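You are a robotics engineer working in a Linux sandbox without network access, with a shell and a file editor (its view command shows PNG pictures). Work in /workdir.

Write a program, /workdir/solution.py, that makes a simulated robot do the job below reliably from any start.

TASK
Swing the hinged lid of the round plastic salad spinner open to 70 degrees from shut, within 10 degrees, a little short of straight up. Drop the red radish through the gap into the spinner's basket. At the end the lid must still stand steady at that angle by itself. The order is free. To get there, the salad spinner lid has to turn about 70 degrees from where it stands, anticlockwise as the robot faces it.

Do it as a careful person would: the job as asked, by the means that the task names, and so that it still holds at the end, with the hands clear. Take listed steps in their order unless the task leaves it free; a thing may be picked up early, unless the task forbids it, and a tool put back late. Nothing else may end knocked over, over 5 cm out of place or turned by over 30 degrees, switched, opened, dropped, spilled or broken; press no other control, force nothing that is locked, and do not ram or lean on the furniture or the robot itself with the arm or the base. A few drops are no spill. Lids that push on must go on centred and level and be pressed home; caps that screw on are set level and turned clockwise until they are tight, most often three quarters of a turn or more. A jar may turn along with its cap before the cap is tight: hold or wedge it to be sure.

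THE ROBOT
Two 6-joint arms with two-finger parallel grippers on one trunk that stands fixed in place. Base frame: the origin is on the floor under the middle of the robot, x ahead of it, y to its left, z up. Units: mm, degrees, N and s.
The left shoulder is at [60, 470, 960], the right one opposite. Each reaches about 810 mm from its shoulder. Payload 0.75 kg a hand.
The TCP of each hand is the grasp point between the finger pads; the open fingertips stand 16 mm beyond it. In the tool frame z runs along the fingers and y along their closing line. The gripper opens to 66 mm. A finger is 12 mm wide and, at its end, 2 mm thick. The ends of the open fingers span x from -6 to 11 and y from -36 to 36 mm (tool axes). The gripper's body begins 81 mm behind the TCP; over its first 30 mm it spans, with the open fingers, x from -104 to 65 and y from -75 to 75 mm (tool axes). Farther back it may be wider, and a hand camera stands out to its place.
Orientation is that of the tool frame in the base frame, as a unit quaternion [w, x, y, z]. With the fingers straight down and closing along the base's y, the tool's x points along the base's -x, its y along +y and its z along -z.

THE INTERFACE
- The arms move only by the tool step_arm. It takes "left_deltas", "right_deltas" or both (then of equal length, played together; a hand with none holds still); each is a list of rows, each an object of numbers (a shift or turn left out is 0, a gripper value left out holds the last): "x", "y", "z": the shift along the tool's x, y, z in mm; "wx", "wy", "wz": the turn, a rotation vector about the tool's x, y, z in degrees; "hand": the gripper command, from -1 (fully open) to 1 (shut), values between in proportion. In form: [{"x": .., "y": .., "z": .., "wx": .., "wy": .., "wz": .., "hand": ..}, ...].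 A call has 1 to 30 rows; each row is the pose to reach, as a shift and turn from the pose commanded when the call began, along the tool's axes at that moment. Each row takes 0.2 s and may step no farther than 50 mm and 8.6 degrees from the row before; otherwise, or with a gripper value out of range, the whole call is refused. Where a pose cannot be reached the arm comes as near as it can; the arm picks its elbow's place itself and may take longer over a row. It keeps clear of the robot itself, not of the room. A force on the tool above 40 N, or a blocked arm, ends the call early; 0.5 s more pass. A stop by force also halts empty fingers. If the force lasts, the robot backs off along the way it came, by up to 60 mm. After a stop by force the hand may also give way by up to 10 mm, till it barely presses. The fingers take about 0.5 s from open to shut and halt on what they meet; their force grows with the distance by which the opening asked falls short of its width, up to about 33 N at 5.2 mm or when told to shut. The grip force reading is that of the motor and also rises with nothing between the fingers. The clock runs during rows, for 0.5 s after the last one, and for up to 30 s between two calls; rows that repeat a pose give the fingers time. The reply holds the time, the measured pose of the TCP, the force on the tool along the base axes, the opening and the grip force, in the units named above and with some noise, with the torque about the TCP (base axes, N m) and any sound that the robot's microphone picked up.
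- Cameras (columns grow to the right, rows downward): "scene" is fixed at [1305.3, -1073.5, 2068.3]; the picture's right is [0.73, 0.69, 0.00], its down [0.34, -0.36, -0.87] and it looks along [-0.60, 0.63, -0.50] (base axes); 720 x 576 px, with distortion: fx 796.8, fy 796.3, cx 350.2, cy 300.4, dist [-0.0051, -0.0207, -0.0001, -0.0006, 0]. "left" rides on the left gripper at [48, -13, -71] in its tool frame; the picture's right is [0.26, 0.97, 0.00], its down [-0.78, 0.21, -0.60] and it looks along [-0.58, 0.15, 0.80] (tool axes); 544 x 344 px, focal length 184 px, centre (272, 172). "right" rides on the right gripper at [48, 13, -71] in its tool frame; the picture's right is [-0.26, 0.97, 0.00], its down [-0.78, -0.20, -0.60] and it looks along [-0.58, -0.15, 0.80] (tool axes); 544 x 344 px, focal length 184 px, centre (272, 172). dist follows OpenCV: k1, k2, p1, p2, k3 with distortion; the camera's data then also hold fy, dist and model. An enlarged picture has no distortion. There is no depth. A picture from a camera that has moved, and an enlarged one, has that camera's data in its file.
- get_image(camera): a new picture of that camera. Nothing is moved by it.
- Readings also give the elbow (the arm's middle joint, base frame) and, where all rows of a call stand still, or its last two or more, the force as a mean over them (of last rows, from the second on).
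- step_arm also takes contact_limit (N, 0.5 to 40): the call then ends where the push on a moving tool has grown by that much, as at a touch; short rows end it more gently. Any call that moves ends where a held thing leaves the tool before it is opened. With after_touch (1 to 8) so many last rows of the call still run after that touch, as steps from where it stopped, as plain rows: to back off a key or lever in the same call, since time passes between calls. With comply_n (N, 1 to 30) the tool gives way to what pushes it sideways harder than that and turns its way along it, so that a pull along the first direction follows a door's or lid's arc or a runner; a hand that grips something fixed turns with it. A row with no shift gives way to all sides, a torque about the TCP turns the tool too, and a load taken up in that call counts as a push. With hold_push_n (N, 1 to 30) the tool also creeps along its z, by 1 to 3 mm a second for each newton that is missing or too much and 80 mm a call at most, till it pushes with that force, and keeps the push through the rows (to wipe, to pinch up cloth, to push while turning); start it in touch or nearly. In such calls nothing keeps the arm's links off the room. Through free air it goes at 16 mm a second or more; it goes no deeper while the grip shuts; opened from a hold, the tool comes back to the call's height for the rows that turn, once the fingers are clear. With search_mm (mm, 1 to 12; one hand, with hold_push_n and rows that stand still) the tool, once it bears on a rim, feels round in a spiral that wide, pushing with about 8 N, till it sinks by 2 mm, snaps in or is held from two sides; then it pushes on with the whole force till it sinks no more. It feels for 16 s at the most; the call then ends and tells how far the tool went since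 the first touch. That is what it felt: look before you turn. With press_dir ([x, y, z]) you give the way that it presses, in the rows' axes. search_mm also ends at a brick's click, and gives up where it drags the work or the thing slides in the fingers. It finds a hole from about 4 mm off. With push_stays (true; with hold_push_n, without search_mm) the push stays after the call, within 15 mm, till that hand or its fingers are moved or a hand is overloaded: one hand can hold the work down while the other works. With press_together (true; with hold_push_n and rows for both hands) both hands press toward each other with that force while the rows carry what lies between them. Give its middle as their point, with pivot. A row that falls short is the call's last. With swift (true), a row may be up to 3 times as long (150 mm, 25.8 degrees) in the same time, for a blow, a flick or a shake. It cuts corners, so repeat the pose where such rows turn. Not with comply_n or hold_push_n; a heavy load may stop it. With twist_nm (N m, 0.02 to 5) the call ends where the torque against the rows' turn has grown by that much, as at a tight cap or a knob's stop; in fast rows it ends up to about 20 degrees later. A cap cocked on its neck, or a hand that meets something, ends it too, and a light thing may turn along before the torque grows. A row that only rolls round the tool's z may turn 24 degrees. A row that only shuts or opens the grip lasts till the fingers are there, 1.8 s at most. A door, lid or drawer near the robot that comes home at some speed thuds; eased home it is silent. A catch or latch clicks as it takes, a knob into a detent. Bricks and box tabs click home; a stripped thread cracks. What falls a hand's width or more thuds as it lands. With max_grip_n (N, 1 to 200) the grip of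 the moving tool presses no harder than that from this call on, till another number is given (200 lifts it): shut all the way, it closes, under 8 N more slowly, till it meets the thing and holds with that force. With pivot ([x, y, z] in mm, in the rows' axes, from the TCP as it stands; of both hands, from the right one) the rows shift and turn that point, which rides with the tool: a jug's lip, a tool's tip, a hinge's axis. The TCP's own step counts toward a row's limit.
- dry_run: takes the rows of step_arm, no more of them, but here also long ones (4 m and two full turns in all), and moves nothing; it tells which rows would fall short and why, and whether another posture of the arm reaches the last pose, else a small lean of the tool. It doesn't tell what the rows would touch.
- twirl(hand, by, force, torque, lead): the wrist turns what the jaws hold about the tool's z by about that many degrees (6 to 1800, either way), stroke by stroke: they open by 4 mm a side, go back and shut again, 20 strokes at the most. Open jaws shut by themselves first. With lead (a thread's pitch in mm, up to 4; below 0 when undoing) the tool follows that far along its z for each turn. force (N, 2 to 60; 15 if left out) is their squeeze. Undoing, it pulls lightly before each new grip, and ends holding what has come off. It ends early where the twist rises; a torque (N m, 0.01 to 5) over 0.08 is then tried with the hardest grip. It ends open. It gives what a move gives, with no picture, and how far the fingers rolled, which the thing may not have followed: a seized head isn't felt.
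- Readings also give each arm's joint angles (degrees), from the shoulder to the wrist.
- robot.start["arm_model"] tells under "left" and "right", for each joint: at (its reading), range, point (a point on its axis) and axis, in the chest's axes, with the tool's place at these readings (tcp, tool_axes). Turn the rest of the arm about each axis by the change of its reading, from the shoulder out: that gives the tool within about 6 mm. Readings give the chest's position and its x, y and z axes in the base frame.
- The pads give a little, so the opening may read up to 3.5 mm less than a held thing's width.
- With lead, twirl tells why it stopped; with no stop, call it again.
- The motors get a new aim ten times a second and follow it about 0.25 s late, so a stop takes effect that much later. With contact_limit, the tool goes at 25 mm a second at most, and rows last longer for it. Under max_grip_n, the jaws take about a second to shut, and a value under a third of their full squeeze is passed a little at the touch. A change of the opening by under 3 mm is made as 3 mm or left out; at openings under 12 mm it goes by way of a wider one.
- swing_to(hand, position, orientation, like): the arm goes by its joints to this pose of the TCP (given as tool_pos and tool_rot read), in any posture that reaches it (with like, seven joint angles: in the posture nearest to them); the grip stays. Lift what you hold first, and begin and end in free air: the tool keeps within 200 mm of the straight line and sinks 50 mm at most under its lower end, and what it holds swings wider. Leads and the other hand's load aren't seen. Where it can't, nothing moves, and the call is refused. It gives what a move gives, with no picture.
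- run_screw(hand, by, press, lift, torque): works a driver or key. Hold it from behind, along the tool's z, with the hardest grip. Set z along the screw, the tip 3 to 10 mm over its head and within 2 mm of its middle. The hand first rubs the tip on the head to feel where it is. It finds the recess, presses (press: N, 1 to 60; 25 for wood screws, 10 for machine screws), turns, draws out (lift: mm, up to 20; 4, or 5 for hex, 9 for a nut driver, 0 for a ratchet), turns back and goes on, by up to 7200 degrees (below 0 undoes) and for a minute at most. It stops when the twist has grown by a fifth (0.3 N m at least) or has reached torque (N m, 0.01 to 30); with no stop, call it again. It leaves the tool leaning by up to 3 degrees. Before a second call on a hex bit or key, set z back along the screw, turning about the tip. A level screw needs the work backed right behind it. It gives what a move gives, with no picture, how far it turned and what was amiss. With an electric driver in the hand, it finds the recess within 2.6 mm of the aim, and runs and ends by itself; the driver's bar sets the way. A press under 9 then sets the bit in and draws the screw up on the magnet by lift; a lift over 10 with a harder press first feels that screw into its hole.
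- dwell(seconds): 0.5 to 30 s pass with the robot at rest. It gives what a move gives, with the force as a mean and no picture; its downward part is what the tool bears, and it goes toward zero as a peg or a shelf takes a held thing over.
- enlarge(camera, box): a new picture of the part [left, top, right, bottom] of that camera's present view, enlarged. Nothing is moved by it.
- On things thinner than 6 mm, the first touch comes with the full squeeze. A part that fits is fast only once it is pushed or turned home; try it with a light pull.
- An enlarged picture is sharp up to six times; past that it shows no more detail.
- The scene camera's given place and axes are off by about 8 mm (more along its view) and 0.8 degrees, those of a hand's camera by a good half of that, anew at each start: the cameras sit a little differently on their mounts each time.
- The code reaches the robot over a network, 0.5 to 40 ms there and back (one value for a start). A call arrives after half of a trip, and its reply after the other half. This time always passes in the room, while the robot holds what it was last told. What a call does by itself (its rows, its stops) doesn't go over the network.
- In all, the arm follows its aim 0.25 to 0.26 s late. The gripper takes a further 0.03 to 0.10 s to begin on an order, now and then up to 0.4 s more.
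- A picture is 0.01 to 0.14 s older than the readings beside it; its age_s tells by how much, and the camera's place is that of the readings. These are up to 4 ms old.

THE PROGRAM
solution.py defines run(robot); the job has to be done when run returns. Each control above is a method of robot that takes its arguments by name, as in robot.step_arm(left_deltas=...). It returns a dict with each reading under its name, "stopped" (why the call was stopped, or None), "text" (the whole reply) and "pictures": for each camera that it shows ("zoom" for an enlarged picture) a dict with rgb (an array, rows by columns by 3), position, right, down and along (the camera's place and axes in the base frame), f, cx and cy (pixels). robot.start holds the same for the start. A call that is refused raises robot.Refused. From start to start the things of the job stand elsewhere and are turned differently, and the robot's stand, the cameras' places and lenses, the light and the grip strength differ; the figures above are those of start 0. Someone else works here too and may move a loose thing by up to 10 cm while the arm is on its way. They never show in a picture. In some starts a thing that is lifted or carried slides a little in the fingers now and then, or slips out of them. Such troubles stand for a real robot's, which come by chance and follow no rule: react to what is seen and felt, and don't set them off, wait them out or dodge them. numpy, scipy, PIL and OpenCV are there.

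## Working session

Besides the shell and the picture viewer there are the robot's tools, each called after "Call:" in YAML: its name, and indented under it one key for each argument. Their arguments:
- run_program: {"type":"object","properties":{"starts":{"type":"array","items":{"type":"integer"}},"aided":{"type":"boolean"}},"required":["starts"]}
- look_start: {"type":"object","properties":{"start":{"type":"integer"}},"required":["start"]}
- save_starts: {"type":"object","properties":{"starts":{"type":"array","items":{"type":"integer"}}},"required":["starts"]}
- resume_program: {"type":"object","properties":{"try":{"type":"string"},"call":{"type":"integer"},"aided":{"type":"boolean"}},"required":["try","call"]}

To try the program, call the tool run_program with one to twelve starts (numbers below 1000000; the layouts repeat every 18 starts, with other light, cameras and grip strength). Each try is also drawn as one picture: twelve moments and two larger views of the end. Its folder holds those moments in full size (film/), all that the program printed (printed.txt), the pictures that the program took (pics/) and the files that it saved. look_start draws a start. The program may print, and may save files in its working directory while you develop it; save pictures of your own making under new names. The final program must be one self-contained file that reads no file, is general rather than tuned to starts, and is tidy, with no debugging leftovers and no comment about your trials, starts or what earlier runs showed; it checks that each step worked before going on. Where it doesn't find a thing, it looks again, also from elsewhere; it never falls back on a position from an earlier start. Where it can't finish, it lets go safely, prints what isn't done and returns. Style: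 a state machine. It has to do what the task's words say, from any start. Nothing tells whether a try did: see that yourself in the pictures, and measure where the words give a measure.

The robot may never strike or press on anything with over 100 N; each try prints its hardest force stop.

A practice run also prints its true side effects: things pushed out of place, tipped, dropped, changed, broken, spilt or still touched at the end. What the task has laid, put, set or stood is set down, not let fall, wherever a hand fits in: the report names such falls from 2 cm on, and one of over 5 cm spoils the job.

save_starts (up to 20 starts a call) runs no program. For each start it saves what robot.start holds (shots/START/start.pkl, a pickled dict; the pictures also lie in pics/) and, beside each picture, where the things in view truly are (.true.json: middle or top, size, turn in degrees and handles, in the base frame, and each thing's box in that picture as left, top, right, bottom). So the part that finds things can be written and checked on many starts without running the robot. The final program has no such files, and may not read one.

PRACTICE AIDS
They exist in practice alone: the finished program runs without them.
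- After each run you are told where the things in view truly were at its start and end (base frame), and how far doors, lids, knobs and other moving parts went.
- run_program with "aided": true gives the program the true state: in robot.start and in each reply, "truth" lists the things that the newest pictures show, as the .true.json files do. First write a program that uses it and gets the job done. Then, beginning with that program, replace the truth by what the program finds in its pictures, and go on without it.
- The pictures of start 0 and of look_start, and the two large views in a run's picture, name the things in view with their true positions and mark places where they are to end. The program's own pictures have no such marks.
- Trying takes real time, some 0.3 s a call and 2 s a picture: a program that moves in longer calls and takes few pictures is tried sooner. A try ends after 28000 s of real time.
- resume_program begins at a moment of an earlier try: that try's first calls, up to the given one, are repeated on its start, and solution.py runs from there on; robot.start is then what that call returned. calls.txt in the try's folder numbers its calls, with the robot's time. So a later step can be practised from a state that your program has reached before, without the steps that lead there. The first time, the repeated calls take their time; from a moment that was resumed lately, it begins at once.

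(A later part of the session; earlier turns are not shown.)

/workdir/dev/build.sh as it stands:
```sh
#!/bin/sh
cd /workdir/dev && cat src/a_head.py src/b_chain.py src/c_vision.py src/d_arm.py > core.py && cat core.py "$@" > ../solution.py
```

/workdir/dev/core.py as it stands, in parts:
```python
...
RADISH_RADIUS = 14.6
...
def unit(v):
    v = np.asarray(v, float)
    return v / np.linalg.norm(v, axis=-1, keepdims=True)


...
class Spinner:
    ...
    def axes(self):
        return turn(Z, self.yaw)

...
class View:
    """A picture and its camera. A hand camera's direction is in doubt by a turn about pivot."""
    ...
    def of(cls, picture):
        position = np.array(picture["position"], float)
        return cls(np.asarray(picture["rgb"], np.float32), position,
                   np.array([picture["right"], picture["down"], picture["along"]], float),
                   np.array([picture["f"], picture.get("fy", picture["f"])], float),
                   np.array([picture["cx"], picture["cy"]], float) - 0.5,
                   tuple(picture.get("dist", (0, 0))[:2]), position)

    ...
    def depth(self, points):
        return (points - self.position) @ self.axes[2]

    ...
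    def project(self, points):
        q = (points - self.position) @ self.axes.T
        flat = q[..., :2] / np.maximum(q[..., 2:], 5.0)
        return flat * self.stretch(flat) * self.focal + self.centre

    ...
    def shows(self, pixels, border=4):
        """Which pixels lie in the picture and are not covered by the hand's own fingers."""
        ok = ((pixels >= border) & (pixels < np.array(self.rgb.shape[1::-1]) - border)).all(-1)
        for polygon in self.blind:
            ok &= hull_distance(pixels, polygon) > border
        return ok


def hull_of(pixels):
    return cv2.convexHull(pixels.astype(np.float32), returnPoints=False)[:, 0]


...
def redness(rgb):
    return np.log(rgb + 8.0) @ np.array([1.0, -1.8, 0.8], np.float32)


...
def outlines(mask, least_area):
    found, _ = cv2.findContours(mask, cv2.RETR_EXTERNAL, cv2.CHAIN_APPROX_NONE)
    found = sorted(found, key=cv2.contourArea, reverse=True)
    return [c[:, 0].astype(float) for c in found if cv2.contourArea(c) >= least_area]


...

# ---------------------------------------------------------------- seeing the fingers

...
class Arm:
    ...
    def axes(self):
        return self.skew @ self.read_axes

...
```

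View /workdir/v/a.png

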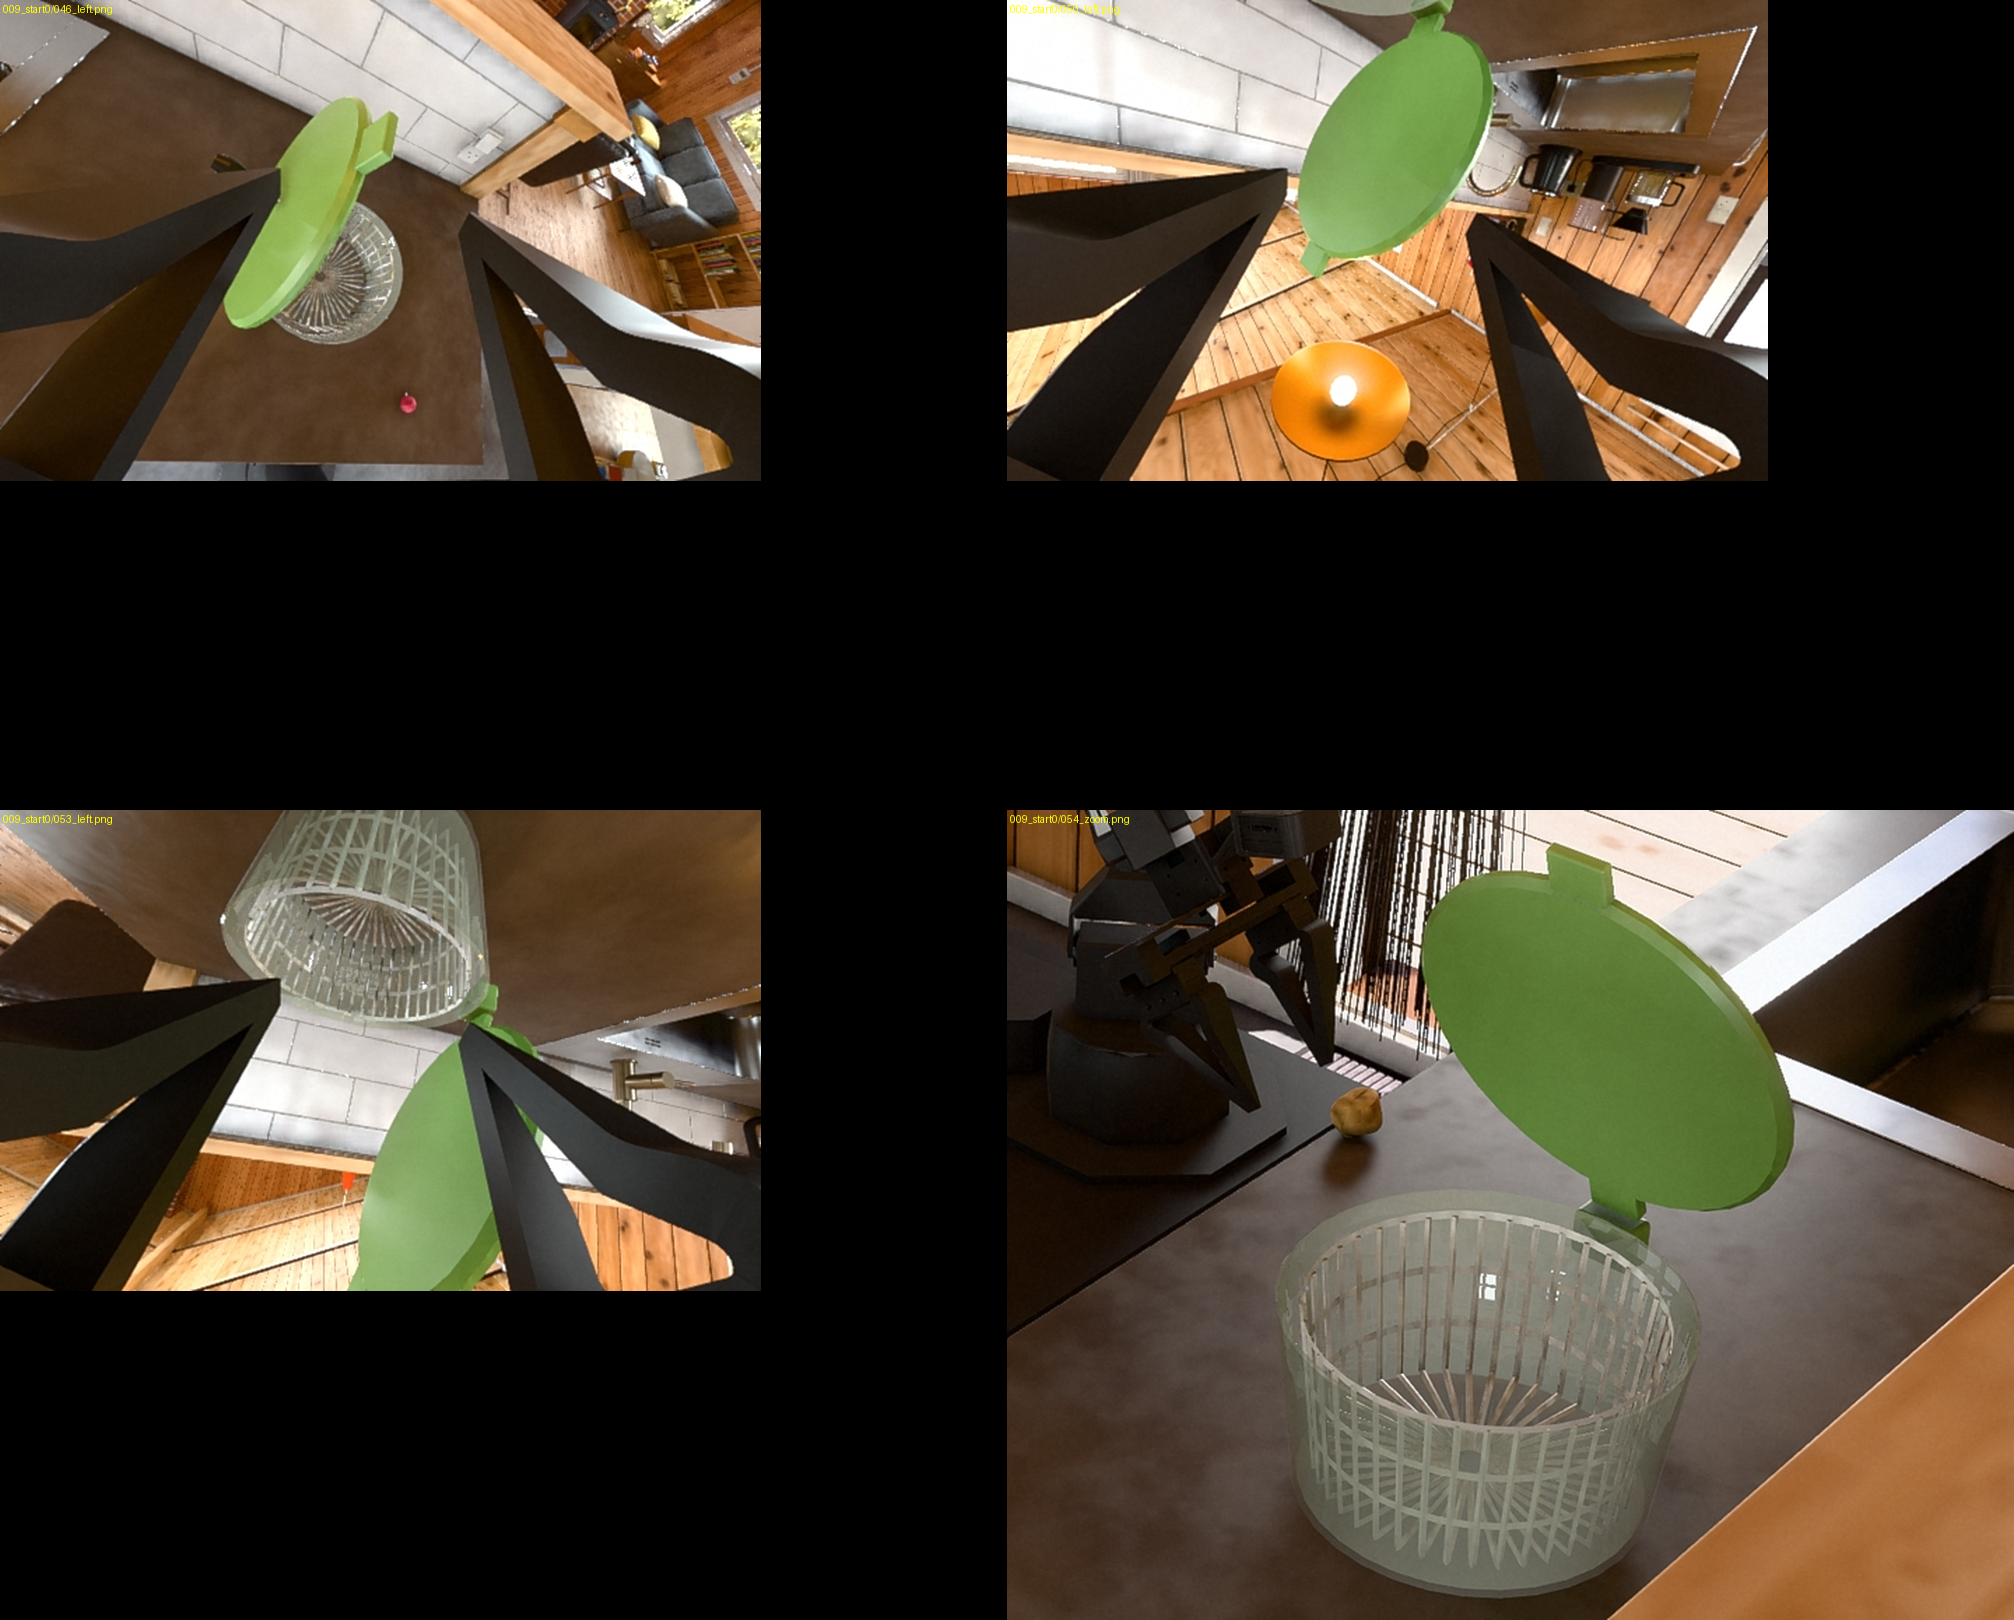

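```bash
cd /workdir/dev && python - <<'E'
s=open('src/c_vision.py').read()
new='''# ---------------------------------------------------------------- seeing the radish

@dataclass(frozen=True)
class Sighting:
    """A red ball: from where and in which direction it is seen, and how far off its size puts it."""
    origin: np.ndarray
    ray: np.ndarray
    distance: float
    spread: float

    @property
    def place(self):
        return self.origin + self.distance * self.ray

    def at_level(self, level, doubt):
        """Its place if it lies at about this height; None if its size speaks against that."""
        if self.ray[2] > -0.15:
            return None
        distance, spread = (level - self.origin[2]) / self.ray[2], doubt / -self.ray[2]
        if abs(distance - self.distance) > 3 * np.hypot(spread, self.spread):
            return None
        return self.origin + self.ray * np.average([distance, self.distance], weights=[spread ** -2, self.spread ** -2])


def red_balls(view):
    """All round red patches of a picture, each taken for a ball of the radish's size."""
    red = redness(cv2.GaussianBlur(view.rgb, (0, 0), 0.8))
    mask = cv2.morphologyEx((red > 0.62).astype(np.uint8), cv2.MORPH_OPEN, np.ones((2, 2), np.uint8), anchor=(0, 0))
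    mask = ndimage.binary_opening(red > 0.62, np.ones((2, 2))).astype(np.uint8)
    sightings = []
    for outline in outlines(mask, 8)[:25]:
        body = cv2.fillConvexPoly(np.zeros_like(mask), outline[hull_of(outline)].astype(np.int32), 1)
        if mask[body > 0].mean() < 0.7 or np.percentile(red[body > 0], 75) < 0.85:
            continue
        rim = outlines(body, 0)[0]
        open_rim = view.shows(rim, 2)
        if open_rim.mean() < 0.3:
            continue
        rays = view.rays(rim)
        middle = unit(rays.mean(0))
        across = unit(np.cross(middle, view.axes[0]))
        basis = np.array([across, np.cross(middle, across)])
        for _ in range(3):
            flat = rays[open_rim] @ basis.T - middle @ basis.T
            radius, phase = np.linalg.norm(flat, axis=1), np.arctan2(flat[:, 1], flat[:, 0])
            terms = np.c_[np.ones(len(phase)), np.cos(phase), np.sin(phase), np.cos(2 * phase), np.sin(2 * phase)]
            prior = np.diag([0, 0.1, 0.1, 1, 1]) * np.sqrt(len(phase)) * (0.08 + 0.8 * (1 - open_rim.mean()))
            shape = np.linalg.lstsq(np.r_[terms, prior], np.r_[radius, np.zeros(5)], rcond=None)[0]
            middle = unit(middle + shape[1:3] @ basis)
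        pixel = 1 / view.focal[0] * (middle @ view.axes[2]) ** 1.5
        flattening = np.hypot(*shape[3:]) / shape[0]
        if flattening > 0.2 + 0.5 * pixel / shape[0] or np.std(terms @ shape - radius) > 0.06 * shape[0] + 0.5 * pixel:
            continue
        size = shape[0] * (1 + min(flattening, 0.06)) + 0.2 * pixel
        spread = 0.02 + 0.5 * pixel / size + 0.1 * (1 - open_rim.mean())
        sightings.append(Sighting(view.position, middle, RADISH_RADIUS / size, spread * RADISH_RADIUS / size))
    return sightings


'''
new=new.replace('''    mask = cv2.morphologyEx((red > 0.62).astype(np.uint8), cv2.MORPH_OPEN, np.ones((2, 2), np.uint8), anchor=(0, 0))
''','')
s=s.replace('# ---------------------------------------------------------------- seeing the fingers',new+'# ---------------------------------------------------------------- seeing the fingers')
open('src/c_vision.py','w').write(s)
E
./build.sh e_try1.py; cat vis0.py | head -20; cat > t_rad.py <<'E'
from core import *
import json,glob,pickle
from PIL import Image
np.set_printoptions(suppress=True,precision=1,linewidth=180)
def load(f):
    d=json.load(open(f[:-4]+'.json')); d['rgb']=np.array(Image.open(f).convert('RGB')); return View.of(d)
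if __name__=='__main__':
  for s in range(36):
    t=json.load(open(f'/workdir/shots/{s}/pics/000_scene.true.json')); t=t if isinstance(t,list) else t['things']
    rad=[np.array(x['centre']) for x in t if x['name']=='radish']
    v=load(f'/workdir/shots/{s}/pics/000_scene.png'); out=[]
    S=red_balls(v)
    for b in S:
        p=b.at_level(924,15)
        if p is not None and 200<p[0]<850 and abs(p[1])<650: out.append((p-rad[0] if rad else p, round(b.distance/np.linalg.norm(p-v.position),2), round(b.spread/b.distance,2)))
    print(s,len(S),bool(rad),*out)
E
python t_rad.py
```

```text
import numpy as np, cv2, json, pickle
from PIL import Image
from scipy.optimize import least_squares
from kin import *
def load(f):
    d=json.load(open(f.replace('.png','.json')))
    for k in ('position','right','down','along','dist'):
        if k in d: d[k]=np.array(d[k],float)
    d['rgb']=np.array(Image.open(f).convert('RGB')); return d
def greenness(rgb):
    a=cv2.GaussianBlur(rgb.astype(np.float32),(0,0),0.7); r,g,b=a[...,0],a[...,1],a[...,2]
    return np.minimum((g-b)/(g+12)/0.30,(g-0.92*r)/(g+12)/0.08)
def outline(pic):
    m=(greenness(pic['rgb'])>1).astype(np.uint8)
    m=cv2.morphologyEx(m,cv2.MORPH_OPEN,np.ones((3,3),np.uint8))
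    cs,_=cv2.findContours(m,cv2.RETR_EXTERNAL,cv2.CHAIN_APPROX_NONE)
    c=max(cs,key=cv2.contourArea)[:,0].astype(float); h,w=m.shape
    return c[(c[:,0]>1)&(c[:,1]>1)&(c[:,0]<w-2)&(c[:,1]<h-2)]
def proj(pic,P,dR=np.eye(3),dp=0):
    C=np.array([pic['right'],pic['down'],pic['along']])@dR.T
0 1 True (array([  9.9, -15. ,   0.5]), np.float64(0.98), np.float64(0.1))
1 1 True (array([11.6, 22.4, -1. ]), np.float64(1.04), np.float64(0.09))
2 1 True (array([-31.6,  11.3,   0.5]), np.float64(0.98), np.float64(0.1))
3 1 True (array([-3.6, 22.8,  0.9]), np.float64(0.98), np.float64(0.07))
4 1 True (array([-10.5, -20.6,  -1.7]), np.float64(1.06), np.float64(0.08))
5 1 True (array([-8.7, -7.2, -1.4]), np.float64(1.03), np.float64(0.07))
6 1 True (array([ 2.6, 14.4, -3.9]), np.float64(1.14), np.float64(0.08))
7 1 True (array([-21.7,  -1. ,  -0.7]), np.float64(1.02), np.float64(0.08))
8 1 True (array([-6.6,  0.9,  0.7]), np.float64(0.96), np.float64(0.1))
9 1 True (array([ 2.8, -8.5, -3.3]), np.float64(1.08), np.float64(0.08))
10 1 True (array([ -4.1, -10.8,  -0.8]), np.float64(1.05), np.float64(0.1))
11 1 True (array([2.1, 0.2, 1.8]), np.float64(0.97), np.float64(0.07))
12 1 True (array([-4.5, -6.6,  2.7]), np.float64(0.94), np.float64(0.07))
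13 1 True (array([18.4, -2.3,  3.5]), np.float64(0.94), np.float64(0.06))
14 1 True (array([  6.3, -14.3,  -1.9]), np.float64(1.06), np.float64(0.08))
15 1 True (array([ 8. , 25. , -0.9]), np.float64(1.03), np.float64(0.09))
16 1 True (array([  7.4, -31.1,  -1.8]), np.float64(1.04), np.float64(0.07))
17 1 True (array([ 8.8,  4.4, -1.6]), np.float64(1.05), np.float64(0.08))
18 2 True (array([ 10.7, -58.9,  -0.3]), np.float64(1.01), np.float64(0.1))
19 1 True (array([ 20.1, -20.5,  -2.8]), np.float64(1.09), np.float64(0.09))
20 2 True (array([-22.7,   2.4,  -1.8]), np.float64(1.07), np.float64(0.09))
21 2 True (array([  8.5, -21.1,  -1. ]), np.float64(1.04), np.float64(0.09))
22 1 True (array([ -1.6, -16. ,  -0.1]), np.float64(1.0), np.float64(0.07))
23 2 True (array([-12.7,   2.7,  -0.1]), np.float64(1.0), np.float64(0.08))
24 3 True (array([23.3, -3.7,  3.7]), np.float64(0.93), np.float64(0.07))
25 1 True (array([15.6, -1.1,  0.2]), np.float64(1.0), np.float64(0.07))
26 1 True (array([19. , 14.9,  4.5]), np.float64(0.91), np.float64(0.07))
27 1 True (array([-11.8,  16.8,   1.4]), np.float64(0.97), np.float64(0.08))
28 1 True (array([-8. , -8.3, -1.9]), np.float64(1.06), np.float64(0.08))
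29 1 True (array([17.4, -6.5, -0. ]), np.float64(1.0), np.float64(0.09))
30 1 True (array([ 12.3, -16. ,  -0.9]), np.float64(1.02), np.float64(0.08))
31 2 True (array([-21. ,  -5.2,   3.8]), np.float64(0.92), np.float64(0.07))
32 1 True (array([22.4, -2.4,  0. ]), np.float64(1.0), np.float64(0.1))
33 1 True (array([37.8, -9. ,  3.6]), np.float64(0.94), np.float64(0.06))
34 4 True (array([-5.7, -5.2,  1.2]), np.float64(0.96), np.float64(0.09))
35 1 True (array([ 5.1,  4.5, -2.2]), np.float64(1.04), np.float64(0.07))
```

```bash
cd /workdir/dev && cat > t_rad2.py <<'E'
from t_rad import *
tiles=[]
for run in ('003_start0','006_start1','006_start5','006_start12','009_start0','009_start16'):
    s=int(run.split('start')[1])
    t=json.load(open(f'/workdir/shots/{s}/pics/000_scene.true.json')); t=t if isinstance(t,list) else t['things']
    rad=[np.array(x['centre']) for x in t if x['name']=='radish'][0]
    for f in sorted(glob.glob(f'/workdir/runs/{run}/pics/*left.png')+glob.glob(f'/workdir/runs/{run}/pics/*right.png')):
        v=load(f); u=v.project(rad); D=np.linalg.norm(rad-v.position); vis=v.depth(rad)>0 and v.shows(u)
        S=red_balls(v); out=[]
        for b in S:
            ang=np.degrees(np.arccos(b.ray@unit(rad-v.position)))
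            if ang<15: 
                out.append(f'ang {ang:.0f} d {b.distance:.0f}±{b.spread:.0f}')
                if D<330:
                    c=v.project(b.place); r=int(max(12,2*184*15/v.depth(b.place)))
                    im=cv2.getRectSubPix(v.rgb,(2*r,2*r),tuple(map(float,c))); im=cv2.resize(im,(200,200),interpolation=cv2.INTER_CUBIC)
                    a=unit(np.cross(b.ray,Z+.01)); P=b.place+RADISH_RADIUS*(np.cos(np.arange(24)*np.pi/12)[:,None]*a+np.sin(np.arange(24)*np.pi/12)[:,None]*np.cross(a,b.ray))
                    for q in (v.project(P)-c)*100/r+99.5: cv2.circle(im,tuple(int(round(x)) for x in q),1,(0,255,0),-1)
                    tiles.append(np.clip(im,0,255).astype(np.uint8))
            elif b.at_level(924,15) is not None: out.append(f'FALSE {b.at_level(924,15)}')
        if vis or out: print(run,f[-13:],round(D),len(S),out)
while len(tiles)%7: tiles.append(tiles[0]*0)
Image.fromarray(np.vstack([np.hstack(tiles[i:i+7]) for i in range(0,len(tiles),7)])).save('/workdir/v/a.png')
E
python t_rad2.py
```

```text
006_start1 000_right.png 425 2 ['FALSE [1470.  -305.9  921.1]', 'ang 0 d 907±139']
006_start1 /007_left.png 607 1 ['ang 3 d 647±45']
006_start1 /017_left.png 613 1 ['ang 3 d 648±44']
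006_start1 /037_left.png 235 1 ['FALSE [1061.1 -395.8  914.4]']
006_start1 /064_left.png 251 0 []
006_start1 089_right.png 214 1 ['ang 5 d 206±11']
006_start1 101_right.png 144 1 ['ang 8 d 142±6']
006_start5 000_right.png 505 1 ['FALSE [1809.6 -268.   924.1]']
006_start5 /007_left.png 527 1 ['ang 1 d 548±44']
006_start5 /017_left.png 522 1 ['ang 1 d 562±46']
006_start5 /027_left.png 532 1 ['ang 1 d 545±42']
006_start5 /064_left.png 156 1 ['ang 4 d 169±8']
006_start5 086_right.png 204 1 ['ang 2 d 200±10']
006_start5 097_right.png 154 1 ['ang 2 d 151±7']
006_start12 /000_left.png 604 1 ['ang 4 d 745±100']
006_start12 000_right.png 569 1 ['FALSE [1602.1 -195.5  925.8]']
006_start12 /007_left.png 533 1 ['ang 4 d 552±57']
006_start12 /018_left.png 406 1 ['ang 3 d 381±28']
006_start12 /030_left.png 317 1 ['ang 3 d 439±49']
006_start12 /069_left.png 208 1 ['ang 4 d 191±10']
006_start12 081_right.png 561 1 ['FALSE [1593.6 -195.7  925. ]']
006_start12 093_right.png 215 1 ['ang 0 d 203±11']
006_start12 104_right.png 131 1 ['ang 2 d 125±5']
009_start0 /041_left.png 543 1 ['ang 3 d 511±55']
009_start0 /046_left.png 566 1 ['ang 2 d 559±56']
009_start16 000_right.png 456 2 ['ang 1 d 455±32', 'FALSE [1807.6 -269.8  924.8]']
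009_start16 /003_left.png 475 1 ['ang 1 d 475±31']
009_start16 /050_left.png 547 0 []
```

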